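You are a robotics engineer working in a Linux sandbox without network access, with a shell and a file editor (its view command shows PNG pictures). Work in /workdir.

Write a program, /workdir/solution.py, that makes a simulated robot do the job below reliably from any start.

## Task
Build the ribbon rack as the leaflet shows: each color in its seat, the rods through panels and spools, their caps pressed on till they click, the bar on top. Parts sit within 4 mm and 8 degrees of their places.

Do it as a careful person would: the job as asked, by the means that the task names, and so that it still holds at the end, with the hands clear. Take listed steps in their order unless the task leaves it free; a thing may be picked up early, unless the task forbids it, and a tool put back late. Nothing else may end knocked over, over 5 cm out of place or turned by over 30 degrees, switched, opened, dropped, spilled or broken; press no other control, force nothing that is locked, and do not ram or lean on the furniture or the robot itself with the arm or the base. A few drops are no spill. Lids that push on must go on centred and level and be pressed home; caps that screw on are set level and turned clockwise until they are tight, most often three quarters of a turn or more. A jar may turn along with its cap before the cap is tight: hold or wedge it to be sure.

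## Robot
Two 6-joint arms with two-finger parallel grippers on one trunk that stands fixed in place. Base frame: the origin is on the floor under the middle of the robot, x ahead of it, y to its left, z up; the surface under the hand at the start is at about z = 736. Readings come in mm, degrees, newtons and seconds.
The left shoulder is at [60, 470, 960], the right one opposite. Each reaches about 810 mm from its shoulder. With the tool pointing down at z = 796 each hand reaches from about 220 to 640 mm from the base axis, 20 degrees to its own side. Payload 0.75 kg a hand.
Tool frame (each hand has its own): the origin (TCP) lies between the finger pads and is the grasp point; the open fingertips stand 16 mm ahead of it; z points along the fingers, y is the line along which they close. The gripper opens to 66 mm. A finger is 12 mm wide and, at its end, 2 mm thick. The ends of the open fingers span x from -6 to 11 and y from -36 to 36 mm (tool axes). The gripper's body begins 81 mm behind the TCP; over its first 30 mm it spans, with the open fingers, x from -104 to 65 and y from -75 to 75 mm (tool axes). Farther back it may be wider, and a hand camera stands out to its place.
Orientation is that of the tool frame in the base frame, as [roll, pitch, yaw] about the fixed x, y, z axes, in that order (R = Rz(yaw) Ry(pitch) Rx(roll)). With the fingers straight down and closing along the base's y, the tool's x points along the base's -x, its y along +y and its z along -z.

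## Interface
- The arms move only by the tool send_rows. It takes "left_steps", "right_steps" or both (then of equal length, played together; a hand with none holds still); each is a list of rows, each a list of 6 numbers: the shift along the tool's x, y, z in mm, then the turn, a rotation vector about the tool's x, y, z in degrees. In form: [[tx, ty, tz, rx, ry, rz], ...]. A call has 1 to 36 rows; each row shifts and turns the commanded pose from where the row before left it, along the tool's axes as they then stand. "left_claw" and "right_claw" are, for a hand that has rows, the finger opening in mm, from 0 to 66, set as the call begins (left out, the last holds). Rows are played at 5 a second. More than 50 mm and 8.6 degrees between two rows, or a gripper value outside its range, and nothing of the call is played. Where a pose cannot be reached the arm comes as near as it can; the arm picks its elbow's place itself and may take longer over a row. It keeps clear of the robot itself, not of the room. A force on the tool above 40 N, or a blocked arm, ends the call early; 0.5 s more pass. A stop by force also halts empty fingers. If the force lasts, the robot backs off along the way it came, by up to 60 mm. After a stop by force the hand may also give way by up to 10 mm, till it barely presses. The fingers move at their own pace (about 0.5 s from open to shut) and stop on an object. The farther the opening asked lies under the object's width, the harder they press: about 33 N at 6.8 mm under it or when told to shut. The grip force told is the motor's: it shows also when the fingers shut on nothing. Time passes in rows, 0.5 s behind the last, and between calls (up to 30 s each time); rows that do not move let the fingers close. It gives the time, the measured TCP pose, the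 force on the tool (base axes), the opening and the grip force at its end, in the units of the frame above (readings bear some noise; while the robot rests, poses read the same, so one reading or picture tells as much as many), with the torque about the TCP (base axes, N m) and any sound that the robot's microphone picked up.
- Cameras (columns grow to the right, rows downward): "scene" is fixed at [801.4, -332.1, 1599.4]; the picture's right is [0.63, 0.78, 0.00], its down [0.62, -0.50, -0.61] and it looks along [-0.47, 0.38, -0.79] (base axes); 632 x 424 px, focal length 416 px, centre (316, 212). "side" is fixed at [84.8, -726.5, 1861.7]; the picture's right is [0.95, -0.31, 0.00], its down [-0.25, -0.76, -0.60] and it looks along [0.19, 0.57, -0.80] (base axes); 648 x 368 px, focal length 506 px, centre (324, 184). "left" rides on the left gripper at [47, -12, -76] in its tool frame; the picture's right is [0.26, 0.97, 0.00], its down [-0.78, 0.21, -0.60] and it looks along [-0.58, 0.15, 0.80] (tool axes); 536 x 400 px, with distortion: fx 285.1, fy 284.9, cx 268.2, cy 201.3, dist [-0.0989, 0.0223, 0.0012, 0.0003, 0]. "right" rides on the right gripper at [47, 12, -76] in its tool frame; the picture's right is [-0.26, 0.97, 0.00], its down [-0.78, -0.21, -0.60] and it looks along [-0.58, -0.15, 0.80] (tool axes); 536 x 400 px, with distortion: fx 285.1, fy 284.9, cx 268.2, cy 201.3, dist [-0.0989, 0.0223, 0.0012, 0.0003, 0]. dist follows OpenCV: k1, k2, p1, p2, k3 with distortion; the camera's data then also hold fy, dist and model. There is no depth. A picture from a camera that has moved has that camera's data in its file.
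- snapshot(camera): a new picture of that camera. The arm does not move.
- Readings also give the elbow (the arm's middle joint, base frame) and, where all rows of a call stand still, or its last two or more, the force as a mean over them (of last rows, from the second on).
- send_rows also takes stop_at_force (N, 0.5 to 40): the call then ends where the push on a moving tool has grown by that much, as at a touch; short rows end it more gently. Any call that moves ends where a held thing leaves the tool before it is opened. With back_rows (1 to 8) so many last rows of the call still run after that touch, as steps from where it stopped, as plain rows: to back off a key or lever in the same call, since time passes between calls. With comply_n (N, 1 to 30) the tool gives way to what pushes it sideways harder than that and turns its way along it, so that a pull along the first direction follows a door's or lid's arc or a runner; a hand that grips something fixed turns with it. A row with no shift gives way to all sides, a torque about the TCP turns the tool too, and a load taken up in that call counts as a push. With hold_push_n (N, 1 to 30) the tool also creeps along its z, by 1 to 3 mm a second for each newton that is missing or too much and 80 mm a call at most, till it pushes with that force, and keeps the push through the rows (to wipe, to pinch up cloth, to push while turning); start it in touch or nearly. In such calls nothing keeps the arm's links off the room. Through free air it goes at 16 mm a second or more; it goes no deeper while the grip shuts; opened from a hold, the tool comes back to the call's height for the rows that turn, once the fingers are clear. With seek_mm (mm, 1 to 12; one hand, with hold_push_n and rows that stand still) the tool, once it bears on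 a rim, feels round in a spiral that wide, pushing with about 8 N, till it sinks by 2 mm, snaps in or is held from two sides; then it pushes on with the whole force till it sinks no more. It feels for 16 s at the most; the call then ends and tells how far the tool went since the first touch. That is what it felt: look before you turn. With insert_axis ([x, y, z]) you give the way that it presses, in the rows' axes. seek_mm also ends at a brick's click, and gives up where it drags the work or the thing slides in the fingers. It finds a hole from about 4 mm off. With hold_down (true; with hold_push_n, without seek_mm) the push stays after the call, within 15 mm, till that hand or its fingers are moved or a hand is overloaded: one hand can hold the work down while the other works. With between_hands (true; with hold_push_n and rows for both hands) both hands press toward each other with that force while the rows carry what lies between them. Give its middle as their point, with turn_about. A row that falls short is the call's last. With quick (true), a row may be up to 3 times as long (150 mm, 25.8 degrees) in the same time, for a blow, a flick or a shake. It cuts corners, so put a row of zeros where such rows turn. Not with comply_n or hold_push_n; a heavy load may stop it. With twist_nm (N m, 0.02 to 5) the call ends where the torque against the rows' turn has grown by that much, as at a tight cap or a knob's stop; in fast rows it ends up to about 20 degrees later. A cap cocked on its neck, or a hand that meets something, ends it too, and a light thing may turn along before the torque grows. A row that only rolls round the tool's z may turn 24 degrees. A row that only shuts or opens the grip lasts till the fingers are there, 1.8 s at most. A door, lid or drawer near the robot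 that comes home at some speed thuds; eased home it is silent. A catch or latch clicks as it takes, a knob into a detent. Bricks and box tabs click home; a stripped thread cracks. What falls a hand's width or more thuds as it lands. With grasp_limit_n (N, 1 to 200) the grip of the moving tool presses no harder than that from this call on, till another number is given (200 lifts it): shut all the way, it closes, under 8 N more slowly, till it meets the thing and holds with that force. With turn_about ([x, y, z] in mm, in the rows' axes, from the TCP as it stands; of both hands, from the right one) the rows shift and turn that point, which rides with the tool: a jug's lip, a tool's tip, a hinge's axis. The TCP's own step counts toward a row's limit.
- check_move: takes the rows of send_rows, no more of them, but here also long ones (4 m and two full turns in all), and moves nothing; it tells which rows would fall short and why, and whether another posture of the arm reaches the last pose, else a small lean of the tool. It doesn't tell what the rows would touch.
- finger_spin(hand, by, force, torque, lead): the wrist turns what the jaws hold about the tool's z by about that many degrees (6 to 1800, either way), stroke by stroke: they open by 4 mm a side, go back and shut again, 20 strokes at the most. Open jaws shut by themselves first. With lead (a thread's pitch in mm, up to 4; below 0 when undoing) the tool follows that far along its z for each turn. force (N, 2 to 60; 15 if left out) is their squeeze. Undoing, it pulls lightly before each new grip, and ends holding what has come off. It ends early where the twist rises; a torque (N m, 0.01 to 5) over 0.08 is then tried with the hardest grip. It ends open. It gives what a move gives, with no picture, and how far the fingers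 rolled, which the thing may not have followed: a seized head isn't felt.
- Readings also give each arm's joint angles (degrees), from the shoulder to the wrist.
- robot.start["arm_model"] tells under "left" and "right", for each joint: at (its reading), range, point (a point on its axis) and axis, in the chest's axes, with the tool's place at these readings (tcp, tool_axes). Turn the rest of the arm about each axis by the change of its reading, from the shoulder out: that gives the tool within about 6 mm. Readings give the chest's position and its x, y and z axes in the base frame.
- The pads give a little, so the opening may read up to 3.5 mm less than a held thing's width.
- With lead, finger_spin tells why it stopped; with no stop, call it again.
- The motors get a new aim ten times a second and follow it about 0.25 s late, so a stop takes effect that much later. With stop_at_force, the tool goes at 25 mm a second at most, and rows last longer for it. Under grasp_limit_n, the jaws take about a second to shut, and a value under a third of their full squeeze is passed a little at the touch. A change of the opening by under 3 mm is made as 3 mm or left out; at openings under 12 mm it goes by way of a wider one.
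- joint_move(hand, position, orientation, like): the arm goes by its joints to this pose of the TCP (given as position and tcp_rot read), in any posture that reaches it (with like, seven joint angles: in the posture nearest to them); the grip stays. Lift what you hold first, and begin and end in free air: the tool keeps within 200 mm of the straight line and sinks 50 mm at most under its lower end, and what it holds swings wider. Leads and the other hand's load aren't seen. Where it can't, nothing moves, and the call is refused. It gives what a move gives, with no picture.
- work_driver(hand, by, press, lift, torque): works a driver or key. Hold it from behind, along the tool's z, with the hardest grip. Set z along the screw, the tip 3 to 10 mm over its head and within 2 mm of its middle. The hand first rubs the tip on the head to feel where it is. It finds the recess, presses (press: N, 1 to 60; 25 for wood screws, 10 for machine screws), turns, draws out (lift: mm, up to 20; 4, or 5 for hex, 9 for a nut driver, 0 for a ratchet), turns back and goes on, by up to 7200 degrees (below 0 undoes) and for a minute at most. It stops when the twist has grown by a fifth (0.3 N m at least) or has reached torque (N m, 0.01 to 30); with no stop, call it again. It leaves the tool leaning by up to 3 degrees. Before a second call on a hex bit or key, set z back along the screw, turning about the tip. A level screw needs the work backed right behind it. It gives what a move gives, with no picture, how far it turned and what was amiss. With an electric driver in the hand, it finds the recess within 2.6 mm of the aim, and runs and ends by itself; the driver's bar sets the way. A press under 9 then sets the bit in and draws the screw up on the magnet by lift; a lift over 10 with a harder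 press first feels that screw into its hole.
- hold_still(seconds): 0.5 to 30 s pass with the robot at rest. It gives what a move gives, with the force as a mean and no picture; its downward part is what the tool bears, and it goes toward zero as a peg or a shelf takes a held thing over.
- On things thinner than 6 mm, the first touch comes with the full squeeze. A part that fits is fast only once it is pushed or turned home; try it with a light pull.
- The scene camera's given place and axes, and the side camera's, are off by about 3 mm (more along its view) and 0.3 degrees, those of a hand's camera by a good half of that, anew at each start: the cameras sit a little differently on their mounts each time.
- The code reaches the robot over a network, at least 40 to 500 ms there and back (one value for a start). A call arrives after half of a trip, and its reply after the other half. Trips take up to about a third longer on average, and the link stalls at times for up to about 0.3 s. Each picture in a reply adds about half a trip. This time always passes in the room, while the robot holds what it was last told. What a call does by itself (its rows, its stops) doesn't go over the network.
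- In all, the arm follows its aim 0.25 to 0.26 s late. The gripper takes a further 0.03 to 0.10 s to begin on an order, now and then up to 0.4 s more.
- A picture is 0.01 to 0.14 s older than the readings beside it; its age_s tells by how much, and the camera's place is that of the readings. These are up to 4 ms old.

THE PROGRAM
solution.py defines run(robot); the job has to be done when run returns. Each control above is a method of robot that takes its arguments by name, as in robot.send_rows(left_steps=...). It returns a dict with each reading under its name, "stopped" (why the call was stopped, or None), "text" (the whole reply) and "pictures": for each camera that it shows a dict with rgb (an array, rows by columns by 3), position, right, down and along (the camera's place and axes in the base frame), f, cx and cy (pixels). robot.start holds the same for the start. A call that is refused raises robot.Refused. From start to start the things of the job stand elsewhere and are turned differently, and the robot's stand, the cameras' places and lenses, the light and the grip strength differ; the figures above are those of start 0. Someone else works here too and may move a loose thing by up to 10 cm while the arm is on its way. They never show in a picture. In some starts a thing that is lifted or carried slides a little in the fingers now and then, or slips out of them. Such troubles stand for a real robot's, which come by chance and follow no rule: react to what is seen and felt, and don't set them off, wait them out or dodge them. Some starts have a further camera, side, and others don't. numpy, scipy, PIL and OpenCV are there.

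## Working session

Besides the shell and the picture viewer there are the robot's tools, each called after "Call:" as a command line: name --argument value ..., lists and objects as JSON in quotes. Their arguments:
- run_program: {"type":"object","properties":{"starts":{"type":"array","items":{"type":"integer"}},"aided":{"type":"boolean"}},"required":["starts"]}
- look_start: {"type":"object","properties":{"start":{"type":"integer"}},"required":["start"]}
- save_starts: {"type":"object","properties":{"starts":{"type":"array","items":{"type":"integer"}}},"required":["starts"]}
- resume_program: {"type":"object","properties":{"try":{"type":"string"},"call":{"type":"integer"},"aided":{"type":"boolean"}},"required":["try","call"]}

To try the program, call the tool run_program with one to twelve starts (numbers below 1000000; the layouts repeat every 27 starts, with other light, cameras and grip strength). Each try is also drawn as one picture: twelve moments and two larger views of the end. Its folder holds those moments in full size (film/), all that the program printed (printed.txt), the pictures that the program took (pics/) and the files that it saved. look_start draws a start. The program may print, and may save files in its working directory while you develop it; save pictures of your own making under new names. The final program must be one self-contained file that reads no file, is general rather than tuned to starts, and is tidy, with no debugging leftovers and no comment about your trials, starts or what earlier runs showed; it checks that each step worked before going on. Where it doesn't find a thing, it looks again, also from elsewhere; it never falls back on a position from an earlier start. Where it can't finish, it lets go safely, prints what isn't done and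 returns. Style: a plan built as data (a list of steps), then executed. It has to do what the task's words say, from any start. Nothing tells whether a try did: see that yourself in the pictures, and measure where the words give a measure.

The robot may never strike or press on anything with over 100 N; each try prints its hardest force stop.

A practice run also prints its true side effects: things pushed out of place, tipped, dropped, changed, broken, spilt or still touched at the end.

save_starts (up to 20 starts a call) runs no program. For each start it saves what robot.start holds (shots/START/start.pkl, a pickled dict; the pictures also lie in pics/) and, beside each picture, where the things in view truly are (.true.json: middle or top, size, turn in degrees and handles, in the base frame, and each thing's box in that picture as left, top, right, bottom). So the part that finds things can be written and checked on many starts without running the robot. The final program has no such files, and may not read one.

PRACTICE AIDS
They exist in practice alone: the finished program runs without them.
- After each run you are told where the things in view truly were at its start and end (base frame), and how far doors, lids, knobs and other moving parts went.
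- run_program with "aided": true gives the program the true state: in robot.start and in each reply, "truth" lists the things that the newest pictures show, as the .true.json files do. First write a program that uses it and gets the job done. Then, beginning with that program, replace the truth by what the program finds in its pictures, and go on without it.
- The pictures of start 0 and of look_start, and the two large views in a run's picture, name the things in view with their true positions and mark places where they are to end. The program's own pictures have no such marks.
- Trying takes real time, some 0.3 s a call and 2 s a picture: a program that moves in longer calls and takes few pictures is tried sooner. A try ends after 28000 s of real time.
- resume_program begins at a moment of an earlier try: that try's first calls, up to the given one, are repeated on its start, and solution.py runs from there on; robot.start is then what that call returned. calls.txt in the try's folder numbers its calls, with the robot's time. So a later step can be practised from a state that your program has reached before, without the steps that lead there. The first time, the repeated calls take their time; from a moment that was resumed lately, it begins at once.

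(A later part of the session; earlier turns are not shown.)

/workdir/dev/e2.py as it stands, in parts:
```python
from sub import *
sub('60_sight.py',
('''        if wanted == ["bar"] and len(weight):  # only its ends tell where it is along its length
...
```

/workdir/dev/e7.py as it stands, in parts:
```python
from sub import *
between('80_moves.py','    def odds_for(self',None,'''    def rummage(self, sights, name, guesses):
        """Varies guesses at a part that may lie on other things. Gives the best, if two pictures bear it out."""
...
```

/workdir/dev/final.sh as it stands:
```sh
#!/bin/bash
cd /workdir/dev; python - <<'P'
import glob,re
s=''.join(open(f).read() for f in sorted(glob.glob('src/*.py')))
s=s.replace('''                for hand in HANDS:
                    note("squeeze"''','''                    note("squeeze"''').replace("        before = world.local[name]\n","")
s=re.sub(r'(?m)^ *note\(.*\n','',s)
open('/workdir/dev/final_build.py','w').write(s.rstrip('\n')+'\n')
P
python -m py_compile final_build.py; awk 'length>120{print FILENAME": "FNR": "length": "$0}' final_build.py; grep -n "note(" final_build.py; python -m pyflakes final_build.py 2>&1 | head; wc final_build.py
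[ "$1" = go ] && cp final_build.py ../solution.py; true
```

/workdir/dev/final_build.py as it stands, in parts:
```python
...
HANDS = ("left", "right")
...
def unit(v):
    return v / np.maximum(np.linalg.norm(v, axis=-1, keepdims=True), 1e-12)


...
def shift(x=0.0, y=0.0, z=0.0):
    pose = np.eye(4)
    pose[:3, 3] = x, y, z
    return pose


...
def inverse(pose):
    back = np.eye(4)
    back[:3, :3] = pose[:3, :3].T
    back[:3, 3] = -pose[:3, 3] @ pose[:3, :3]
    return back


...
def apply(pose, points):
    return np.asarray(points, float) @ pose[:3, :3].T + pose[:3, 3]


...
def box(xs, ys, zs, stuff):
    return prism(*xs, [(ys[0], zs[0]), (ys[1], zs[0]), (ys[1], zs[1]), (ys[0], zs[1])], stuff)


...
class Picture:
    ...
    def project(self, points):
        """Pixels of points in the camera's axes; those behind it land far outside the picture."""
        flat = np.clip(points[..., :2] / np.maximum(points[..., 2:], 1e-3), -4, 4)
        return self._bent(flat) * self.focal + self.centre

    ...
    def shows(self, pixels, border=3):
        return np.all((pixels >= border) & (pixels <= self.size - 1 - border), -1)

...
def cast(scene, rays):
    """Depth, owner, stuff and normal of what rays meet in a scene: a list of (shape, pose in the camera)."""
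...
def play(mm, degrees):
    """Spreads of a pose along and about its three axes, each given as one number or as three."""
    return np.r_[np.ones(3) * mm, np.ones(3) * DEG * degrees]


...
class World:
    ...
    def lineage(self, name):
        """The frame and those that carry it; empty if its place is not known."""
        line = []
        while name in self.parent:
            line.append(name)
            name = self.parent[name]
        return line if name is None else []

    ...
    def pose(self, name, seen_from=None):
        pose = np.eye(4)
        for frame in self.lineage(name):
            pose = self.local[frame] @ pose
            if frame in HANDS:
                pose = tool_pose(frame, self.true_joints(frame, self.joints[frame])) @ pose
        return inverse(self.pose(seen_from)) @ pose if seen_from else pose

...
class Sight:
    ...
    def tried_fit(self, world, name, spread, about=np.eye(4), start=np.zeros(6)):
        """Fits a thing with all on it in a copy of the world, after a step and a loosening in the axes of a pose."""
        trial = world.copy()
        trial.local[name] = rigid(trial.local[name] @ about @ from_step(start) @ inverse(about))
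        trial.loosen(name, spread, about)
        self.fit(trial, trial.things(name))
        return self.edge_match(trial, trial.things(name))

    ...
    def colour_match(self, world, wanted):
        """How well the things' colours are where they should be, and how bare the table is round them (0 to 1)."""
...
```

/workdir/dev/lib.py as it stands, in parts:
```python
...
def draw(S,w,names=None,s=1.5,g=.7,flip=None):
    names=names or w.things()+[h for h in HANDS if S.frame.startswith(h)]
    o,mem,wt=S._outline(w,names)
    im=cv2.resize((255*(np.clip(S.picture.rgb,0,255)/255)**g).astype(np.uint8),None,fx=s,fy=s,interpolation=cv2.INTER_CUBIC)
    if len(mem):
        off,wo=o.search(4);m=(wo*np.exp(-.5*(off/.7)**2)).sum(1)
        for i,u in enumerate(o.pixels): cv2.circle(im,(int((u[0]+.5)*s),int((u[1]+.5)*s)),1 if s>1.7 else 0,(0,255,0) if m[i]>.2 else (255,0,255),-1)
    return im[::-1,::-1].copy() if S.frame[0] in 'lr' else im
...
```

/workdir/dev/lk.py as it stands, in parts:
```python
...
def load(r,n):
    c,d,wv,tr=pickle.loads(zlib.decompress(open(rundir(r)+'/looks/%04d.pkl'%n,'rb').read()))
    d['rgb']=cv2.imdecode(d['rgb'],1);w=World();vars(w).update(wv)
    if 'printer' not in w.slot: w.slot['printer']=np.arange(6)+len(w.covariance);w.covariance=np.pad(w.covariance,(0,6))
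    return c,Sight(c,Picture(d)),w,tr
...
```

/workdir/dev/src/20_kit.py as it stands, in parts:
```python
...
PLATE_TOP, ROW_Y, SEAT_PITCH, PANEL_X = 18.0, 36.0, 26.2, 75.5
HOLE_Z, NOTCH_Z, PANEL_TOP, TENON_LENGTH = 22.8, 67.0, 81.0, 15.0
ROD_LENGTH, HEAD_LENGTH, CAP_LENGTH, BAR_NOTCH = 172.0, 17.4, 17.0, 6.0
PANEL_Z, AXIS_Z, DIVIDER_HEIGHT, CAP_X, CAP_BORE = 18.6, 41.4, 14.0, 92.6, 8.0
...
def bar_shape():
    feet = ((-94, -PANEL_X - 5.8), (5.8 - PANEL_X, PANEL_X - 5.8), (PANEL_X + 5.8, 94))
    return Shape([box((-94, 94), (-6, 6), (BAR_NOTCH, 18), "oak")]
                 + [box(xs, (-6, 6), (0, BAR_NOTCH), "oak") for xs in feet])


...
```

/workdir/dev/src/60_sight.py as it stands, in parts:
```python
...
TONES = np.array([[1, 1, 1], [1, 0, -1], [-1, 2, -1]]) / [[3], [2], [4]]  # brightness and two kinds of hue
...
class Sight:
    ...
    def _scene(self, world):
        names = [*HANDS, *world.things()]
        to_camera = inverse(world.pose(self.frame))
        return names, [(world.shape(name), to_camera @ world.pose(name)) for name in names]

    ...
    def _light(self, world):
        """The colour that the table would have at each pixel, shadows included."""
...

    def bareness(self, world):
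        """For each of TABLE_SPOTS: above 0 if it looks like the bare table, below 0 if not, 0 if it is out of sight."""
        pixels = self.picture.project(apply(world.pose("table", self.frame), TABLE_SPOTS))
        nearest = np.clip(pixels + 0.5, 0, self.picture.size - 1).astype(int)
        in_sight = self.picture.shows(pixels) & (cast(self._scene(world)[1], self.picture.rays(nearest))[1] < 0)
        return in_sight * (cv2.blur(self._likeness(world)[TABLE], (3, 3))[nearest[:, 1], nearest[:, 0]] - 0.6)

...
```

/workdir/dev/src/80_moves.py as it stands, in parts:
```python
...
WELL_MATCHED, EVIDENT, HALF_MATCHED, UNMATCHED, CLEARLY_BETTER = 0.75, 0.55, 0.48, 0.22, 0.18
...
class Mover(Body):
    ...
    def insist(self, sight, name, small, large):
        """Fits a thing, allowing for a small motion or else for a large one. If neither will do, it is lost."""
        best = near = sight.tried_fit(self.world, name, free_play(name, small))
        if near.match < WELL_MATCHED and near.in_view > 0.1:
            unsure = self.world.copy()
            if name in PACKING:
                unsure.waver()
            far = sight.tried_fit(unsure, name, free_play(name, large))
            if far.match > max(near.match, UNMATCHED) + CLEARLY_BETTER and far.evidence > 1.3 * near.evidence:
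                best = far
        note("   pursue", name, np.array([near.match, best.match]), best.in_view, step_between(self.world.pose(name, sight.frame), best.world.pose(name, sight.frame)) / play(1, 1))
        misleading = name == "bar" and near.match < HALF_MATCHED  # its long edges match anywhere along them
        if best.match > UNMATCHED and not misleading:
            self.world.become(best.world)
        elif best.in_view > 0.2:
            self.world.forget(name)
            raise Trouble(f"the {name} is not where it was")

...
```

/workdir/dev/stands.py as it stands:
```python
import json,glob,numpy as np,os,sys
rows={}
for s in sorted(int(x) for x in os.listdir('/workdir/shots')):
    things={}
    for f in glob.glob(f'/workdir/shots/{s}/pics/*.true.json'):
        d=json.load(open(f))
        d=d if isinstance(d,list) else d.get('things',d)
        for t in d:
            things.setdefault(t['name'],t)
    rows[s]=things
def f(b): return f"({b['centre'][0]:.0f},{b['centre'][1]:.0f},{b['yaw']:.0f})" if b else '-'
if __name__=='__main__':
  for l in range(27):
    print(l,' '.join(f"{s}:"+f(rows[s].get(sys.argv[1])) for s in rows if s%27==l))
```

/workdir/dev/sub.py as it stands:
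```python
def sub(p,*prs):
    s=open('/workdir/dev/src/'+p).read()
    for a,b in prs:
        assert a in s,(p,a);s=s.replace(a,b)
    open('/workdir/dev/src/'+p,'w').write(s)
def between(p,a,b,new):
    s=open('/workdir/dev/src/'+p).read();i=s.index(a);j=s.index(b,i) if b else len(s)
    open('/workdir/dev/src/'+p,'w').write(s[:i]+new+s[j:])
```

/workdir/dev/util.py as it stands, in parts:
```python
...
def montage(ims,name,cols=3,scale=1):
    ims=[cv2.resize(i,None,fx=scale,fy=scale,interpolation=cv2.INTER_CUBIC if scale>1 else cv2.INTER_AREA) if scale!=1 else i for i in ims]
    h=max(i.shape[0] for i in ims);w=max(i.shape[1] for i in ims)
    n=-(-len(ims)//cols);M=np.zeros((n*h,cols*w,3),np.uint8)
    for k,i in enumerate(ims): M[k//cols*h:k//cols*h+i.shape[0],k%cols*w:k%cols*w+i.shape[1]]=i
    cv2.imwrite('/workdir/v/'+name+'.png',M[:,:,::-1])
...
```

```bash
cd /workdir/dev; cat t_ws.py; cat lk.py; cat sub.py; ls; ls -d ../runs/*/looks | sed 's/.*runs\///;s/\/looks//' | tr '\n' ' '; df -h /workdir | tail -1; grep -n "pursue bar\|STEP 17" ../runs/047_start64/log.txt | cut -c1-150
```

```text
from lk import *
for d in sorted(sum((glob.glob('/workdir/runs/%s_*'%k) for k in sys.argv[1:]),[])):
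    r=os.path.basename(d);N=numbers(r)
    for l in open(d+'/log.txt'):
        m=re.match(r'\[(\d+)\] +pursue (.*?) \[ *([\d.]+) +([\d.]+) +([\d.]+) *\] ([\d.]+) \[(.*)\]',l)
        if m and m[3]!=m[4] and abs(float(m[3])-float(m[4]))>.01:
            n=int(m[1]);name=m[2];c,S,w,tr=load(r,n)
            key={'bar':'tie bar'}.get(name,name.split()[0]+' rib' if 'spool' in name else 'wooden rod' if 'rod' in name else kind_of(name))
            C=SHAPES[name].corners;mid=(C.min(0)+C.max(0))/2
            step=np.array(m[7].split(),float);T=[np.array(t['centre']) for t in tr if key in t['name']]
            e=[min([np.linalg.norm(apply(w.pose(name)@from_step(s*play(1,1)),mid)-t) for t in T],default=-1) for s in (0*step,step)]
            print(r[:3],r[9:],n,name,'own' if w.parent[name]==c else 'watcher',m[3],m[4],'view',m[6],step.round(0),'err before/after %.0f %.0f'%tuple(e))
"""lk.py run n1 n2 ... : overlay after refit (suffix p = prior)"""
from lib import *
import zlib,os
def rundir(r): return sorted(glob.glob(f'/workdir/runs/{r}*'))[0]
def load(r,n):
    c,d,wv,tr=pickle.loads(zlib.decompress(open(rundir(r)+'/looks/%04d.pkl'%n,'rb').read()))
    d['rgb']=cv2.imdecode(d['rgb'],1);w=World();vars(w).update(wv)
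    if 'printer' not in w.slot: w.slot['printer']=np.arange(6)+len(w.covariance);w.covariance=np.pad(w.covariance,(0,6))
    return c,Sight(c,Picture(d)),w,tr
def numbers(r): return sorted(int(f[:4]) for f in os.listdir(rundir(r)+'/looks'))
def relook(c,S,w,focus='base'):
    b=Builder.__new__(Builder);b.world=w;b.snapshot=lambda c:S;b.look(c,focus);return b
if __name__=='__main__':
    r=sys.argv[1];N=numbers(r);ims=[];A=sys.argv[2:];sc=2 if len(A)==1 else 1.5 if len(A)<=2 else 1 if len(A)<=6 else .8
    for a in A:
        n=min(N,key=lambda k:abs(k-int(a.rstrip('pr'))));c,S,w,tr=load(r,n)
        if a[-1] not in 'pr': relook(c,S,w)
        im=draw(S,w,s=sc,names=[c if c in HANDS else 'left'] if a[-1]=='r' else None);cv2.putText(im,str(n),(5,20),0,.6,(255,255,0),2);ims.append(im)
    montage(ims,'a',min(len(A),3 if len(A)<=6 else 4))
def sub(p,*prs):
    s=open('/workdir/dev/src/'+p).read()
    for a,b in prs:
        assert a in s,(p,a);s=s.replace(a,b)
    open('/workdir/dev/src/'+p,'w').write(s)
def between(p,a,b,new):
    s=open('/workdir/dev/src/'+p).read();i=s.index(a);j=s.index(b,i) if b else len(s)
    open('/workdir/dev/src/'+p,'w').write(s[:i]+new+s[j:])
__pycache__
a5.py
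a6.py
armfit.py
ba.py
ba_state.pkl
cams82.pkl
dims.json
e1.py
e2.py
e3.py
e4.py
e5.py
e6.py
e7.py
e8.py
e9.py
edges.py
f1.py
f2.py
f3.py
f4.py
f5.py
final.sh
final_build.py
fing.json
fing.py
kin.py
kp.py
kp2.py
lib.py
lk.py
meas0.py
mk.sh
mkck.py
o1.txt
o2.py
o2.txt
o3.py
o4.py
o5.py
o6.py
old_choose_handover.py
old_reach_handover.py
old_skills.py
ortho.py
pm.py
q1.py
q2.py
q2b.py
q3.py
q4.py
q5.py
q6.py
q7.py
q8.py
q9.py
sheet2.py
src
src_bak10
src_bak11
src_bak12
src_bak3
src_bak4
src_bak5
src_bak6
src_bak7
src_bak8
src_bak9
stands.py
sub.py
t_aw.py
t_bar.py
t_bare.py
t_cal.py
t_cap.py
t_col.py
t_colour.py
t_dim.py
t_entry.py
t_fallen.py
t_find.py
t_find2.py
t_fit.py
t_h.py
t_handy.py
t_held.py
t_hp.py
t_hp2.py
t_hp3.py
t_judge.py
t_lo.py
t_mask.py
t_p2.py
t_plan.py
t_rod.py
t_s4.py
t_sc.py
t_search.py
t_side.py
t_slide.py
t_sq.py
t_top.py
t_v.py
t_v2.py
t_ws.py
util.py
wrap.py
x1.py
x2.py
x3.py
x4.py
x5.py
x6.py
x_common.py
zm.py
013_start23 018_start0 018_start2 018_start4 018_start5 019_start0 020_start0 021_start0 021_start11 021_start2 021_start5 021_start6 021_start7 023_start1 023_start11 023_start2 023_start21 023_start24 023_start8 024_start16 024_start28 024_start3 025_start10 025_start12 025_start13 025_start16 025_start19 025_start24 025_start3 025_start9 026_start14 026_start15 026_start17 026_start18 026_start20 026_start25 027_start14 027_start15 027_start17 027_start18 027_start2 027_start20 027_start21 027_start22 027_start23 027_start25 027_start26 027_start4 028_start21 028_start22 028_start30 028_start31 028_start32 028_start33 028_start34 028_start35 028_start36 028_start37 028_start38 028_start42 029_start21 030_start21 031_start29 031_start39 031_start40 031_start41 031_start43 031_start44 031_start45 031_start46 031_start47 031_start48 031_start49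 031_start84 032_start45 033_start35 034_start51 034_start52 034_start53 034_start55 034_start56 034_start57 034_start58 034_start59 034_start60 034_start61 034_start62 034_start63 035_start63 036_start63 037_start63 038_start63 039_start63 040_start43 041_start51 042_start55 043_start57 044_start52 045_start52 046_start56 047_start64 047_start65 047_start66 047_start67 047_start68 047_start69 047_start70 047_start71 047_start72 047_start73 047_start74 047_start75 048_start73 /dev/vda        252G   18G   64G  23% /
701:[444] STEP 17 set_in ['bar'] real 1509 t 846.20
705:[447]    pursue bar [0.88 0.88] 0.98 [-2.31 -0.24  1.45 -0.16  0.23 -0.07]
706:[447]    pursue bar [0.88 0.88] 0.98 [-0.14 -0.03 -0.06 -0.02  0.01 -0.03]
708:[449]    pursue bar [0.9 0.9] 0.96 [-0.19 -0.03  1.04 -0.05 -0.01 -0.04]
715:[454]    pursue bar [0.85 0.85 0.  ] 0.68 [ 0.06  0.16  0.43 -0.13  0.14 -0.03]
721:[457]    pursue bar [0.76 0.76 0.  ] 0.74 [ 0.57  2.45  1.14 -0.07  0.21 -0.05]
722:[458]    pursue bar [0.73 0.73 2.  ] 0.68 [-0.19 -0.7  -0.24 -0.09 -0.2  -0.01]
726:[460]    pursue bar [0.88 0.88 0.  ] 0.83 [ 0.06  0.06 -0.35  0.08  0.16 -0.02]
727:[461]    pursue bar [0.76 0.76 0.  ] 0.68 [ 0.07 -0.01  0.    0.02 -0.11 -0.03]
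733:[464]    pursue bar [0.74 0.74 2.  ] 0.80 [ 0.1   0.2  -0.08  0.13  0.02 -0.05]
734:[465]    pursue bar [0.76 0.76 0.  ] 0.64 [ 0.1  -0.03 -0.04 -0.03 -0.1   0.06]
739:[467]    pursue bar [0.75 0.75 0.  ] 0.75 [ 0.03 -0.04 -0.21  0.12  0.04 -0.  ]
740:[468]    pursue bar [0.81 0.81 0.  ] 0.63 [ 0.05 -0.01 -0.01 -0.05 -0.02 -0.03]
745:[472]    pursue bar [0.87 0.87] 0.93 [ 0.16  0.16  0.09  1.18 -0.03 -0.07]
```

```bash
cd /workdir/dev; export OMP_NUM_THREADS=1 OPENBLAS_NUM_THREADS=1; head -20 lib.py; cat > t_len.py <<'P'
from lk import *
import time
from multiprocessing import Pool
def cases():
    for d in sorted(sum((glob.glob('/workdir/runs/%s_*'%k) for k in ('027','028','031','034','047','048')),[])):
        r=os.path.basename(d)
        if not os.path.exists(d+'/looks'): continue
        ns=sorted({int(m[1]) for l in open(d+'/log.txt') for m in [re.match(r'\[(\d+)\] +pursue bar ',l)] if m})
        for n in ns: yield r,n
def one(a):
    r,n=a;c,S,w,tr=load(r,n)
    if not w.lineage('bar'): return None
    if w.parent['bar']!='table' and w.lineage('base'):
        f=S.tried_fit(w,'base',play(0,0))
        if f.match>.4: w=f.world
    t=time.time();out=[]
    for along in range(-110,111,10):
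        f=S.tried_fit(w,'bar',play((4,.5,.5),.5),start=play(along*X,0))
        out.append((along,(inverse(w.local['bar'])@f.world.local['bar'])[0,3],f.match,f.in_view,f.evidence,*S.colour_match(f.world,['bar'])))
    kind='own' if w.parent['bar']==c else 'watch' if w.parent['bar'] in HANDS else w.parent['bar']
    return r,n,kind,np.array(out),time.time()-t
if __name__=='__main__':
    C=list(cases());print(len(C))
    with Pool(2) as p: R=[x for x in p.map(one,C,4) if x]
    pickle.dump(R,open('len.pkl','wb'));print(np.mean([x[4] for x in R]))
P
time python t_len.py
```

```text
import glob,sys,time,re
for f in sorted(glob.glob('/workdir/dev/src/*.py')): exec(compile(open(f).read(),f,'exec'))
from util import *
np.set_printoptions(precision=2,suppress=True,linewidth=200)
def T_of(p,rpy):
    T=shift(*p);T[:3,:3]=Rotation.from_euler('xyz',rpy,degrees=True).as_matrix();return T
def kit_poses(T):
    g=lambda n:[t for t in T if n in t['name']]
    c=lambda t:np.array(t['centre'],float)
    b=g('base')[0];zt=b['centre'][2]-16
    mk=lambda xy,a:shift(xy[0],xy[1],0)@turn(Z,a)
    ang=lambda v:np.arctan2(v[1],v[0])
    out=dict(base=mk(c(b),b['yaw']*DEG))
    if g('bar'): out['bar']=mk(c(g('bar')[0]),g('bar')[0]['yaw']*DEG)
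    for n,cs in (('first tray','teal yellow black red purple'),('second tray','green brown orange pink blue')):
        I=[i for i,k in enumerate(cs.split()) if g(k+' ribbon')]
        if len(I)>=2:
            C=np.array([c(g(cs.split()[i]+' ribbon')[0]) for i in I]);f=np.polyfit(np.array(I)-2,C,1);out[n]=mk(f[1],ang(f[0]))
    if len(g('panel'))==2:
        ps=g('panel');a=ps[0]['yaw']*DEG;out['stand']=mk((c(ps[0])+c(ps[1]))/2,a)@shift(-25)
948
Still running in the background as job /tmp/bash_jobs.1000/7594aef2cafb (pid 15376).
```

```bash
cd /workdir/dev; tail -3 /tmp/bash_jobs.1000/7594aef2cafb/std*|tail -8; cat > t_len2.py <<'P'
import pickle,numpy as np
np.set_printoptions(precision=2,suppress=True,linewidth=200)
R=pickle.load(open('len.pkl','rb'))
scores={'m*e':lambda o:o[:,2]*o[:,4],'m2*e':lambda o:o[:,2]**2*o[:,4],'m*e*c':lambda o:o[:,2]*o[:,4]*o[:,5]}
for sn,sf in scores.items():
  for kind in ('table','base','watch','own'):
    rows=[x for x in R if x[2]==kind and x[3][11,2]>.5 and x[3][11,3]>.2]
    fp=[];det=[]
    for r,n,k,o,t in rows:
        s=sf(o);far=np.abs(o[:,1]-o[11,1])>7
        fp.append(s[far].max()/s[11])
        det.append([s[11]/max(s[i],1e-6) if far[i] else 9 for i in (10,12,9,13,8,14,7,15,5,17,2,20)])
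    fp=np.array(fp);det=np.array(det).reshape(-1,6,2).transpose(1,0,2).reshape(6,-1)
    print(sn,kind,len(rows),'false ratio pct 50/90/97/99/100',np.percentile(fp,[50,90,97,99,100]),'detected >1.15 at 10,20,30,40,60,90',(det>1.15).mean(1),'>1.3',(det>1.3).mean(1))
    if sn=='m*e': print('   ',[(rows[i][0],rows[i][1],round(fp[i],2),round(rows[i][3][sf(rows[i][3]).argmax(),1])) for i in np.argsort(-fp)[:6]])
P
python t_len2.py | sed 's/np.float64//g'
```

```text
m*e table 135 false ratio pct 50/90/97/99/100 [0.93 1.04 1.42 1.75 1.9 ] detected >1.15 at 10,20,30,40,60,90 [0.62 0.67 0.69 0.76 0.84 0.91] >1.3 [0.44 0.47 0.56 0.59 0.66 0.84]
    [('031_start46', 509, (1.9), -80), ('048_start73', 691, (1.83), -90), ('048_start73', 497, (1.6), -70), ('047_start73', 497, (1.59), -60), ('047_start73', 495, (1.42), -100), ('048_start73', 495, (1.39), -100)]
m*e base 52 false ratio pct 50/90/97/99/100 [0.97 1.08 1.29 1.65 1.88] detected >1.15 at 10,20,30,40,60,90 [0.74 0.67 0.66 0.69 0.73 0.92] >1.3 [0.34 0.56 0.6  0.61 0.68 0.86]
    [('028_start33', 507, (1.88), 51), ('034_start56', 544, (1.43), -100), ('031_start46', 537, (1.17), -40), ('047_start69', 480, (1.13), -50), ('027_start23', 487, (1.1), -100), ('034_start53', 526, (1.08), -30)]
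m*e watch 324 false ratio pct 50/90/97/99/100 [0.79 1.23 1.42 1.49 2.17] detected >1.15 at 10,20,30,40,60,90 [0.89 0.89 0.89 0.88 0.89 0.88] >1.3 [0.75 0.8  0.82 0.83 0.85 0.86]
    [('028_start33', 499, (2.17), 100), ('027_start20', 460, (1.73), -30), ('031_start39', 482, (1.67), 60), ('031_start45', 494, (1.5), -50), ('027_start18', 461, (1.44), 50), ('027_start26', 493, (1.44), 80)]
m*e own 363 false ratio pct 50/90/97/99/100 [1.21 2.1  2.62 2.93 4.42] detected >1.15 at 10,20,30,40,60,90 [0.64 0.64 0.66 0.66 0.64 0.71] >1.3 [0.44 0.55 0.59 0.6  0.6  0.66]
    [('048_start73', 596, (4.42), -60), ('047_start73', 832, (3.44), -70), ('048_start73', 588, (3.29), -80), ('048_start73', 501, (2.94), -81), ('047_start73', 501, (2.93), -70), ('047_start73', 699, (2.92), -70)]
m2*e table 135 false ratio pct 50/90/97/99/100 [0.89 1.05 1.53 1.71 2.62] detected >1.15 at 10,20,30,40,60,90 [0.75 0.77 0.8  0.84 0.89 0.94] >1.3 [0.57 0.59 0.65 0.7  0.78 0.9 ]
m2*e base 52 false ratio pct 50/90/97/99/100 [0.98 1.13 1.51 1.83 1.88] detected >1.15 at 10,20,30,40,60,90 [0.8  0.71 0.67 0.66 0.73 0.92] >1.3 [0.59 0.56 0.59 0.61 0.69 0.88]
m2*e watch 324 false ratio pct 50/90/97/99/100 [0.68 1.35 1.7  2.01 2.67] detected >1.15 at 10,20,30,40,60,90 [0.92 0.92 0.91 0.91 0.91 0.9 ] >1.3 [0.85 0.88 0.88 0.88 0.88 0.88]
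m2*e own 363 false ratio pct 50/90/97/99/100 [1.16 2.19 2.96 3.39 6.54] detected >1.15 at 10,20,30,40,60,90 [0.7  0.7  0.7  0.7  0.67 0.75] >1.3 [0.55 0.61 0.64 0.66 0.64 0.71]
m*e*c table 135 false ratio pct 50/90/97/99/100 [0.91 1.04 1.53 1.76 1.86] detected >1.15 at 10,20,30,40,60,90 [0.66 0.74 0.77 0.83 0.89 0.93] >1.3 [0.42 0.46 0.56 0.6  0.74 0.89]
m*e*c base 52 false ratio pct 50/90/97/99/100 [0.88 1.03 1.45 2.11 2.5 ] detected >1.15 at 10,20,30,40,60,90 [0.81 0.8  0.79 0.79 0.9  0.96] >1.3 [0.36 0.58 0.64 0.68 0.81 0.93]
m*e*c watch 324 false ratio pct 50/90/97/99/100 [0.72 1.15 1.44 1.62 4.24] detected >1.15 at 10,20,30,40,60,90 [0.88 0.92 0.93 0.93 0.93 0.94] >1.3 [0.78 0.86 0.88 0.9  0.91 0.91]
m*e*c own 363 false ratio pct 50/90/97/99/100 [1.04 1.79 2.38 2.71 4.02] detected >1.15 at 10,20,30,40,60,90 [0.67 0.68 0.71 0.7  0.73 0.85] >1.3 [0.45 0.58 0.64 0.64 0.68 0.8 ]tail: option used in invalid context -- 3
```

```bash
cd /workdir/dev; export OMP_NUM_THREADS=1 OPENBLAS_NUM_THREADS=1; PYTHONPATH=. python - <<'P'
from sub import *
sub('60_sight.py',('''    def bareness(self, world):''','''    def bar_overhang(self, world):
        """The length along the bar's top that is bare table in the picture, and the length of wood beyond its ends."""
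        names, scene = self._scene(world)
        points = apply(world.pose("bar", self.frame), np.outer(np.arange(-120, 121), X) + 17 * Z)
        pixels, owner = self.picture.project(points), cast(scene, unit(points))[1]
        own = owner == names.index("bar")
        judged = self.picture.shows(pixels) & (own | (owner < 0))
        column, row = (pixels[judged] + 0.5).astype(int).T
        warmth = np.log((self.picture.rgb[row, column] + 1) / self._light(world)[row, column]) @ TONES[1]
        return np.sum((warmth > 0.2) != own[judged])

    def bareness(self, world):'''))
P
cat > t_len3.py <<'P'
from lk import *
from multiprocessing import Pool
R=[x for x in pickle.load(open('len.pkl','rb')) if x[2] in('table','base') and x[3][11,2]>.45 and x[3][11,3]>.1]
def one(x):
    r,n=x[:2];c,S,w,tr=load(r,n)
    if x[2]=='base': w=S.tried_fit(w,'base',play(0,0)).world
    w=S.tried_fit(w,'bar',play(0,0) if x[2]=='table' else play(1.2,2)).world;out=[];L=w.local['bar']
    light=S._light(w);S._light=lambda w:light
    for d in (0,-8,8,-15,15,-30,30,-60,60,-95,95):
        w.local['bar']=L@shift(d);out.append(S.bar_overhang(w))
    return out
if __name__=='__main__':
    with Pool(2) as p: O=np.array(p.map(one,R,4))
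    for kind in('table','base'):
        I=[i for i,x in enumerate(R) if x[2]==kind];o=O[I]
        print(kind,len(o),'at 0:',np.percentile(o[:,0],[50,90,95,99,100]),[(R[I[i]][0],R[I[i]][1],int(o[i,0])) for i in np.argsort(-o[:,0])[:10]])
        for th in (6,8,12): print(' detected',th,(o>th).mean(0))
P
time python t_len3.py
```

```text
table 135 at 0: [ 1.    3.    4.3  18.58 24.  ] [('027_start26', 468, 24), ('034_start53', 496, 23), ('031_start46', 512, 10), ('034_start53', 475, 7), ('034_start53', 477, 7), ('047_start73', 842, 5), ('027_start23', 463, 5), ('027_start26', 445, 4), ('028_start38', 505, 4), ('047_start73', 495, 4)]
 detected 6 [0.04 0.93 0.87 0.97 0.99 0.99 1.   0.99 1.   0.98 0.99]
 detected 8 [0.02 0.6  0.39 0.97 0.99 0.99 1.   0.99 1.   0.98 0.99]
 detected 12 [0.01 0.21 0.16 0.93 0.97 0.98 1.   0.99 1.   0.98 0.99]
base 52 at 0: [ 0.    2.   12.8  18.96 21.  ] [('034_start56', 544, 21), ('047_start72', 466, 17), ('027_start18', 469, 15), ('027_start2', 476, 11), ('027_start20', 468, 3), ('034_start53', 526, 2), ('031_start47', 506, 2), ('027_start23', 487, 2), ('031_start40', 469, 2), ('031_start29', 522, 1)]
 detected 6 [0.08 0.25 0.81 0.33 0.98 0.37 0.98 0.   1.   0.   1.  ]
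 detected 8 [0.08 0.17 0.37 0.31 0.98 0.33 0.98 0.   1.   0.   1.  ]
 detected 12 [0.06 0.06 0.08 0.25 0.87 0.29 0.98 0.   1.   0.   1.  ]
real	0m13.047s
user	0m24.528s
sys	0m0.401s
```

```bash
cd /workdir/dev; export OMP_NUM_THREADS=1 OPENBLAS_NUM_THREADS=1; cat > t_len4.py <<'P'
from lk import *
ims=[]
for r,n in [('027_start26', 468), ('034_start53', 496), ('031_start46', 512)]:
    c,S,w,tr=load(r,n);w=S.tried_fit(w,'bar',play(0,0)).world;ims.append(draw(S,w,s=1,names=['bar']))
montage(ims,'a',3)
P
python t_len4.py
```

```text
(no output)
```

View /workdir/v/a.png

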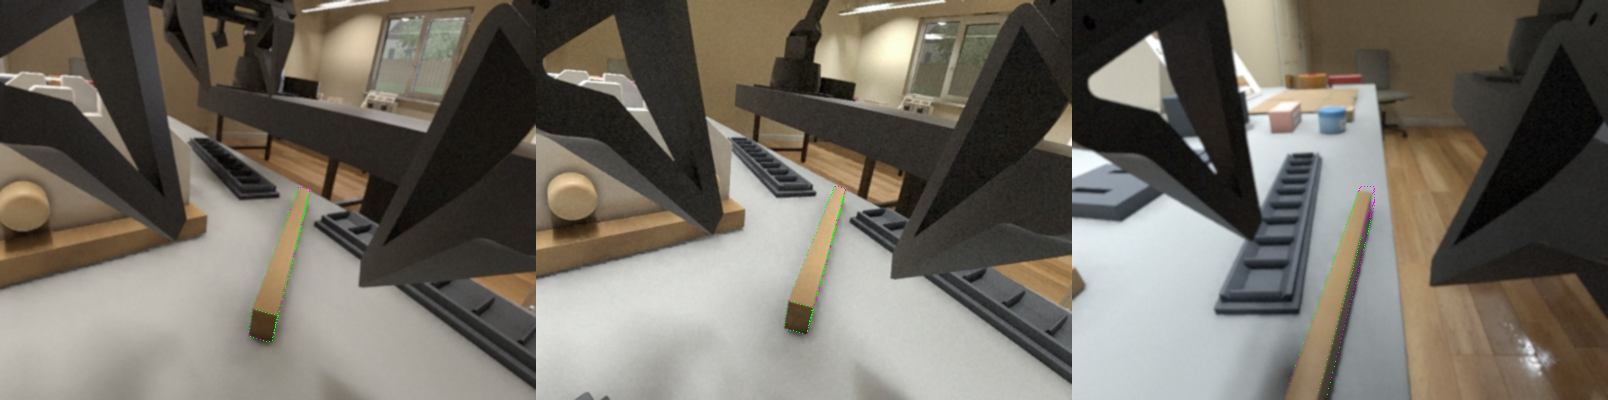

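```bash
cd /workdir/dev; export OMP_NUM_THREADS=1 OPENBLAS_NUM_THREADS=1; PYTHONPATH=. python - <<'P'
from sub import *
between('60_sight.py','    def bar_overhang','    def bareness(self','''    def bar_shift(self, world):
        """How many more mm of the bar's top would look like wood, were the bar shifted along its length."""
        names, scene = self._scene(world)
        along = np.arange(-BAR_END - 25, BAR_END + 26)
        points = apply(world.pose("bar", self.frame), np.outer(along, X) + 17 * Z)
        pixels, owner = self.picture.project(points), cast(scene, unit(points))[1]
        in_sight = self.picture.shows(pixels) & (owner == np.where(np.abs(along) < BAR_END, names.index("bar"), -1))
        column, row = np.clip(pixels + 0.5, 0, self.picture.size - 1).astype(int).T
        warmth = np.log((self.picture.rgb[row, column] + 1) / self._light(world)[row, column]) @ TONES[1]
        wooden = np.convolve(in_sight * np.sign(warmth - 0.2), np.abs(along) < BAR_END, "same")
        return wooden.max() - wooden[len(along) // 2]

''')
sub('20_kit.py',("ROD_LENGTH, HEAD_LENGTH, CAP_LENGTH, BAR_NOTCH = 172.0, 17.4, 17.0, 6.0","ROD_LENGTH, HEAD_LENGTH, CAP_LENGTH, BAR_END, BAR_NOTCH = 172.0, 17.4, 17.0, 94.0, 6.0"),
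("((-94, -PANEL_X - 5.8), (5.8 - PANEL_X, PANEL_X - 5.8), (PANEL_X + 5.8, 94))","((-BAR_END, -PANEL_X - 5.8), (5.8 - PANEL_X, PANEL_X - 5.8), (PANEL_X + 5.8, BAR_END))"),
("box((-94, 94), (-6, 6)","box((-BAR_END, BAR_END), (-6, 6)"))
P
sed -i 's/bar_overhang/bar_shift/' t_len3.py; python t_len3.py; cat src/75_body.py | sed -n 1,89p; sed -n 1,54p src/72_reach.py
```

```text
table 135 at 0: [0. 0. 0. 1. 8.] [('031_start46', 512, 8), ('028_start22', 505, 1), ('028_start35', 532, 1), ('034_start52', 488, 1), ('034_start53', 475, 1), ('027_start17', 484, 0), ('027_start17', 482, 0), ('027_start14', 450, 0), ('027_start2', 452, 0), ('027_start2', 454, 0)]
 detected 6 [0.01 0.5  0.56 0.91 0.89 0.99 0.99 0.99 0.99 0.98 0.97]
 detected 8 [0.   0.03 0.04 0.89 0.87 0.99 0.99 0.99 0.99 0.98 0.97]
 detected 12 [0.   0.01 0.   0.73 0.73 0.98 0.99 0.99 0.99 0.97 0.97]
base 52 at 0: [0.   0.   0.45 1.98 3.  ] [('047_start72', 466, 3), ('027_start15', 522, 1), ('027_start26', 498, 1), ('027_start17', 507, 0), ('027_start2', 476, 0), ('027_start20', 468, 0), ('027_start23', 487, 0), ('027_start14', 475, 0), ('027_start25', 475, 0), ('027_start4', 474, 0)]
 detected 6 [0.   0.12 0.17 0.27 0.96 0.37 0.94 0.   0.94 0.   0.9 ]
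 detected 8 [0.   0.06 0.02 0.25 0.9  0.33 0.94 0.   0.94 0.   0.88]
 detected 12 [0.   0.   0.   0.13 0.48 0.27 0.94 0.   0.94 0.   0.88]
HELD_UP = 11.0  # how far short a hand never falls in free air
BASE_WEIGHT = 3.0  # the other parts are too light to matter


class Body:
    """The robot's arms and cameras, and the world that their readings keep up to date."""

    def __init__(self, robot):
        self.robot, self.world, self.clicked = robot, World(), False
        self.cameras = [camera for camera in CAMERAS if camera in robot.start["pictures"]]
        self.bareness = np.zeros(len(TABLE_SPOTS))  # above 0 where nothing unknown stands
        self._read(robot.start)
        self.drives = {hand: Drive(hand, self.world.joints[hand]) for hand in HANDS}
        for camera in self.cameras:
            sight = Sight(camera, Picture(robot.start["pictures"][camera]))
            if camera in HANDS:
                mount = inverse(self.world.pose(camera)) @ sight.picture.told_pose
                self.world.put(sight.frame, camera, mount, play((1.8, 1.8, 2.6), 0.2))
                sight.fit(self.world, [camera])
            else:
                self.world.put(sight.frame, None, sight.picture.told_pose, play((3, 3, 6), 0.35))

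    def _listen(self, reply):
        self.clicked |= any(sound in str(reply.get("heard")) for sound in ("snap", "click"))
        return reply

    def _read(self, reply):
        self.reply = self._listen(reply)
        for hand in HANDS:
            pose = shift(*reply[f"{hand}_position"])
            pose[:3, :3] = Rotation.from_euler("xyz", reply[f"{hand}_tcp_rot"], degrees=True).as_matrix()
            joints = np.delete(reply[f"{hand}_joint angles"], 2) * DEG
            slopes = (adjoint(inverse(pose)) @ joint_twists(hand, joints))[:3]
            joints += np.linalg.pinv(slopes) @ step_between(tool_pose(hand, joints), pose)[:3]
            self.world.read_arm(hand, joints, reply[f"{hand}_gripper_width"])

    def snapshot(self, camera):
        return Sight(camera, Picture(self._listen(self.robot.snapshot(camera=camera))["pictures"][camera]))

    def send(self, rows, **claws):
        """Plays the rows of one hand or of both."""
        count = max(map(len, rows.values()))
        for first in range(0, count, MOST_ROWS):
            steps = {f"{hand}_steps": (own + [STILL] * (count - len(own)))[first:first + MOST_ROWS]
                     for hand, own in rows.items()}
            try:
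                self._read(self.robot.send_rows(**steps, **{f"{hand}_claw": float(claws[hand]) for hand in claws}))
                fault = self.reply["stopped"] or ("out of reach" if "out of reach" in self.reply["text"] else None)
            except self.robot.Refused as refusal:
                fault = refusal
            if fault:
                for hand in rows:
                    self.drives[hand].lose_track(self.world.joints[hand])
                raise Trouble(f"a move was cut short: {fault}")

    def torques(self, hand, readings, force):
        """The joints' torques in N m by which the fingertips exert a force."""
        joints = self.world.true_joints(hand, readings)
        moment = np.cross(apply(tool_pose(hand, joints), 10 * Z), force)
        return joint_twists(hand, joints).T @ np.r_[force, moment] / 1000

    def follow(self, hand, waypoints, pace, claw=None, touching=False):
        """Moves through joint readings."""
        drive, start = self.drives[hand], self.world.joints[hand]
        path, load = paced(hand, [start, *waypoints], pace), BASE_WEIGHT * Z * ("base" in self.world.things(hand))
        self.send({hand: drive.rows(start, path, [self.torques(hand, joints, load) for joints in (start, *path)])},
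                  **({} if claw is None else {hand: claw}))
        began, aimed, ended = (tool_pose(hand, joints)[:3, 3]
                               for joints in (start, waypoints[-1], self.world.joints[hand]))
        if not touching and np.linalg.norm(aimed - ended) > HELD_UP:
            self.send({hand: drive.rows(self.world.joints[hand], [self.world.joints[hand]])})
            raise Trouble(f"something holds the {hand} hand up")
        if not touching or (np.linalg.norm(aimed - began) > 30 and (aimed - ended) @ unit(aimed - began) < 2):
            drive.learn(start, self.world.joints[hand])

    def set_claw(self, hand, opening):
        self.send({hand: [STILL] * 4}, **{hand: opening})

    def regain_track(self, hand):
        """In free air: sets the commanded pose to a known one, from which rows can be reckoned."""
        drive = self.drives[hand]
        if not drive.exact:
            angles = Rotation.from_matrix(drive.command[:3, :3]).as_euler("xyz", degrees=True)
            with contextlib.suppress(self.robot.Refused):
                self._read(self.robot.joint_move(hand=hand, position=drive.command[:3, 3].tolist(),
                                                 orientation=angles.tolist(), like=self.reply[f"{hand}_joint angles"]))
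                drive.exact = True


# ---------------------------------------------------------------------------------------------------
# What a hand can reach, and how

JOINT_RANGE = np.array([[-120, -60, 22, -165, 9, -166], [120, 66, 170, 165, 120, 166]]) * DEG
EASY_MARGIN = np.array([10, 8, 38, 40, 22, 25]) * DEG
PLATFORM = Shape([box((-200, 185), (-620, 620), (865, 915), "bulk")])
HAND_BULK = Shape([box((-14, 16), (-35, 35), (-20, 16), "bulk"), box((-32, 33), (-55, 55), (-72, -20), "bulk"),
                   box((-104, 65), (-75, 75), (-135, -72), "bulk"), box((-45, 40), (-40, 40), (-240, -135), "bulk")])
FOREARM_BULK = Shape([box((-40, 40), (-40, 40), (-40, 300), "bulk")])


def hand_balls(opening):
    """Spheres (x, y, z, radius) round the gripper, in the tool's axes; roomier away from the fingertips."""
    finger = [(0, 0.5, 16, 0), (9, 0.5, 16, 0), (-2, 5, 3, 4), (9, 5, 3, 4), (-5, 10, -12, 7), (8, 10, -12, 7),
              (-11, 13, -27, 11), (12, 13, -27, 11), (-21, 15, -42, 14), (21, 15, -42, 14), (0, 18, -60, 26)]
    return np.array([(x, side * (opening / 2 + y), z, radius) for x, y, z, radius in finger for side in (-1, 1)]
                    + [(x, y, -85, 22) for x in (-10, 12) for y in (-62, -31, 0, 31, 62)]
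                    + [(-12, 0, -120, 45), (-5, 0, -160, 48), (0, 0, -200, 55), (-78, 0, -108, 46), (50, 0, -82, 28)])


def part_balls(shape, pose):
    """Points (as spheres without radius) that fill the box round a shape."""
    axes = [np.linspace(low, high, 2 + int((high - low) / 22)) for low, high in zip(shape.corners.min(0),
                                                                                    shape.corners.max(0))]
    return np.insert(apply(pose, list(itertools.product(*axes))), 3, 0, axis=1)


def clearance(tools, balls, obstacles, floor):
    """For each tool pose, how far (40 mm at most) its spheres stay from the table and from (shape, pose) things."""
    middles = balls[:, :3] @ tools[:, :3, :3].transpose(0, 2, 1) + tools[:, None, :3, 3]
    radii = np.broadcast_to(balls[:, 3], middles.shape[:2])
    gaps = np.minimum(middles[..., 2] - floor - radii, 40)
    for shape, pose in obstacles:
        local = apply(inverse(pose), middles)
        outside = np.maximum(0, np.maximum(shape.corners.min(0) - local, local - shape.corners.max(0)))
        rough = np.linalg.norm(outside, axis=-1)
        near = rough - radii < gaps
        if near.any():
            exact = np.min([(local[near] @ solid.normals.T - solid.offsets).max(1) for solid in shape.solids], 0)
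            exact = np.where(rough[near] > 0, np.maximum(exact, rough[near]), exact)
            gaps[near] = np.minimum(gaps[near], exact - radii[near])
    return gaps.min(1)


def strain(hand, tools):
    """A cost for coming near the joints' limits, a stretched elbow or a straight wrist; infinite beyond."""
    joints = joints_for(hand, tools)
    margin = np.minimum(joints - JOINT_RANGE[0], JOINT_RANGE[1] - joints) / EASY_MARGIN
    return np.where(margin.min(-1) < 0, np.inf, 4 * np.sum(np.maximum(0, 1 - margin) ** 2, -1)
                    + 0.06 * joints[..., 5] ** 2 + 0.1 * joints[..., 3] ** 2)


def grips(points, leans, best_lean, depth, across=0):
    """Tool poses on a part, each with its cost. The fingertips reach by depth past one of the points.
```

```bash
cd /workdir/dev; PYTHONPATH=. python - <<'P'
from sub import *
sub('80_moves.py',('''        misleading = name == "bar" and near.match < HALF_MATCHED  # its long edges match anywhere along them
''','''        # The bar's long edges match anywhere along them.
        misleading = name == "bar" and (near.match < HALF_MATCHED or sight.bar_shift(best.world) > 7)
'''))
P
./final.sh go
```

```text
python3.13: No module named pyflakes
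  2077  12938 110443 final_build.py
```

Call:
save_starts --starts '[2701,2728,2755,2782,2809,2836,2863,2890,2917,2944,2971,2998,2700,2727,2754,2781,2808,2835,2862,2889]'

```text
shots/2701: start.pkl, pics/000_scene.true.json, pics/000_right.true.json, pics/000_left.true.json, pics/000_side.true.json
shots/2728: start.pkl, pics/000_scene.true.json, pics/000_right.true.json, pics/000_left.true.json, pics/000_side.true.json
shots/2755: start.pkl, pics/000_scene.true.json, pics/000_right.true.json, pics/000_left.true.json, pics/000_side.true.json
shots/2782: start.pkl, pics/000_scene.true.json, pics/000_right.true.json, pics/000_left.true.json, pics/000_side.true.json
shots/2809: start.pkl, pics/000_scene.true.json, pics/000_right.true.json, pics/000_left.true.json, pics/000_side.true.json
shots/2836: start.pkl, pics/000_scene.true.json, pics/000_right.true.json, pics/000_left.true.json, pics/000_side.true.json
shots/2863: start.pkl, pics/000_scene.true.json, pics/000_right.true.json, pics/000_left.true.json, pics/000_side.true.json
shots/2890: start.pkl, pics/000_scene.true.json, pics/000_right.true.json, pics/000_left.true.json, pics/000_side.true.json
shots/2917: start.pkl, pics/000_scene.true.json, pics/000_right.true.json, pics/000_left.true.json, pics/000_side.true.json
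shots/2944: start.pkl, pics/000_scene.true.json, pics/000_right.true.json, pics/000_left.true.json, pics/000_side.true.json
shots/2971: start.pkl, pics/000_scene.true.json, pics/000_right.true.json, pics/000_left.true.json, pics/000_side.true.json
shots/2998: start.pkl, pics/000_scene.true.json, pics/000_right.true.json, pics/000_left.true.json, pics/000_side.true.json
shots/2700: start.pkl, pics/000_scene.true.json, pics/000_right.true.json, pics/000_left.true.json, pics/000_side.true.json
shots/2727: start.pkl, pics/000_scene.true.json, pics/000_right.true.json, pics/000_left.true.json, pics/000_side.true.json
shots/2754: start.pkl, pics/000_scene.true.json, pics/000_right.true.json, pics/000_left.true.json, pics/000_side.true.json
shots/2781: start.pkl, pics/000_scene.true.json, pics/000_right.true.json, pics/000_left.true.json, pics/000_side.true.json
shots/2808: start.pkl, pics/000_scene.true.json, pics/000_right.true.json, pics/000_left.true.json, pics/000_side.true.json
shots/2835: start.pkl, pics/000_scene.true.json, pics/000_right.true.json, pics/000_left.true.json, pics/000_side.true.json
shots/2862: start.pkl, pics/000_scene.true.json, pics/000_right.true.json, pics/000_left.true.json, pics/000_side.true.json
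shots/2889: start.pkl, pics/000_scene.true.json, pics/000_right.true.json, pics/000_left.true.json, pics/000_side.true.json
```

Call:
save_starts --starts '[2702,2729,2756,2783,2810,2837,2864,2703,2730,2757,2784,2811,2838,2865,2715,2742,2769,2796,2823,2850]'

```text
shots/2702: start.pkl, pics/000_scene.true.json, pics/000_right.true.json, pics/000_left.true.json, pics/000_side.true.json
shots/2729: start.pkl, pics/000_scene.true.json, pics/000_right.true.json, pics/000_left.true.json, pics/000_side.true.json
shots/2756: start.pkl, pics/000_scene.true.json, pics/000_right.true.json, pics/000_left.true.json, pics/000_side.true.json
shots/2783: start.pkl, pics/000_scene.true.json, pics/000_right.true.json, pics/000_left.true.json, pics/000_side.true.json
shots/2810: start.pkl, pics/000_scene.true.json, pics/000_right.true.json, pics/000_left.true.json, pics/000_side.true.json
shots/2837: start.pkl, pics/000_scene.true.json, pics/000_right.true.json, pics/000_left.true.json, pics/000_side.true.json
shots/2864: start.pkl, pics/000_scene.true.json, pics/000_right.true.json, pics/000_left.true.json, pics/000_side.true.json
shots/2703: start.pkl, pics/000_scene.true.json, pics/000_right.true.json, pics/000_left.true.json, pics/000_side.true.json
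shots/2730: start.pkl, pics/000_scene.true.json, pics/000_right.true.json, pics/000_left.true.json, pics/000_side.true.json
shots/2757: start.pkl, pics/000_scene.true.json, pics/000_right.true.json, pics/000_left.true.json, pics/000_side.true.json
shots/2784: start.pkl, pics/000_scene.true.json, pics/000_right.true.json, pics/000_left.true.json, pics/000_side.true.json
shots/2811: start.pkl, pics/000_scene.true.json, pics/000_right.true.json, pics/000_left.true.json, pics/000_side.true.json
shots/2838: start.pkl, pics/000_scene.true.json, pics/000_right.true.json, pics/000_left.true.json, pics/000_side.true.json
shots/2865: start.pkl, pics/000_scene.true.json, pics/000_right.true.json, pics/000_left.true.json, pics/000_side.true.json
shots/2715: start.pkl, pics/000_scene.true.json, pics/000_right.true.json, pics/000_left.true.json, pics/000_side.true.json
shots/2742: start.pkl, pics/000_scene.true.json, pics/000_right.true.json, pics/000_left.true.json, pics/000_side.true.json
shots/2769: start.pkl, pics/000_scene.true.json, pics/000_right.true.json, pics/000_left.true.json, pics/000_side.true.json
shots/2796: start.pkl, pics/000_scene.true.json, pics/000_right.true.json, pics/000_left.true.json, pics/000_side.true.json
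shots/2823: start.pkl, pics/000_scene.true.json, pics/000_right.true.json, pics/000_left.true.json, pics/000_side.true.json
shots/2850: start.pkl, pics/000_scene.true.json, pics/000_right.true.json, pics/000_left.true.json, pics/000_side.true.json
```

```bash
cd /workdir; python dev/stands.py "oak rack base" | sed -n '1,4p;16p'
```

```text
0 0:(413,69,-98) 27:(415,-81,-98) 54:(413,69,-98) 81:(413,69,-98) 2700:(415,-81,-98) 2727:(415,-81,-98) 2754:(413,69,-98) 2781:(413,69,-98) 2808:(415,-81,-98) 2835:(415,-81,-98) 2862:(413,69,-98) 2889:(413,69,-98)
1 1:(467,47,-80) 28:(472,460,-80) 55:(467,47,-80) 82:(472,460,-80) 2701:(481,205,-80) 2728:(626,129,-125) 2755:(626,129,-125) 2782:(467,47,-80) 2809:(626,129,-125) 2836:(626,129,-125) 2863:(467,47,-80) 2890:(626,129,-125) 2917:(467,47,-80) 2944:(411,497,-80) 2971:(467,47,-80) 2998:(467,47,-80)
2 2:(515,-17,-85) 29:(515,-17,-85) 56:(459,80,-85) 83:(459,80,-85) 2702:(459,80,-85) 2729:(515,-17,-85) 2756:(515,-17,-85) 2783:(515,-17,-85) 2810:(459,80,-85) 2837:(459,80,-85) 2864:(515,-17,-85)
3 3:(381,440,-81) 30:(407,242,-81) 57:(381,440,-81) 84:(381,440,-81) 2703:(407,242,-81) 2730:(381,440,-81) 2757:(407,242,-81) 2784:(381,440,-81) 2811:(381,440,-81) 2838:(381,440,-81) 2865:(407,242,-81)
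15 15:(470,35,-90) 42:(451,133,-90) 69:(470,35,-90) 96:(451,133,-90) 2715:(470,35,-90) 2742:(470,35,-90) 2769:(451,133,-90) 2796:(451,133,-90) 2823:(451,133,-90) 2850:(451,133,-90)
```

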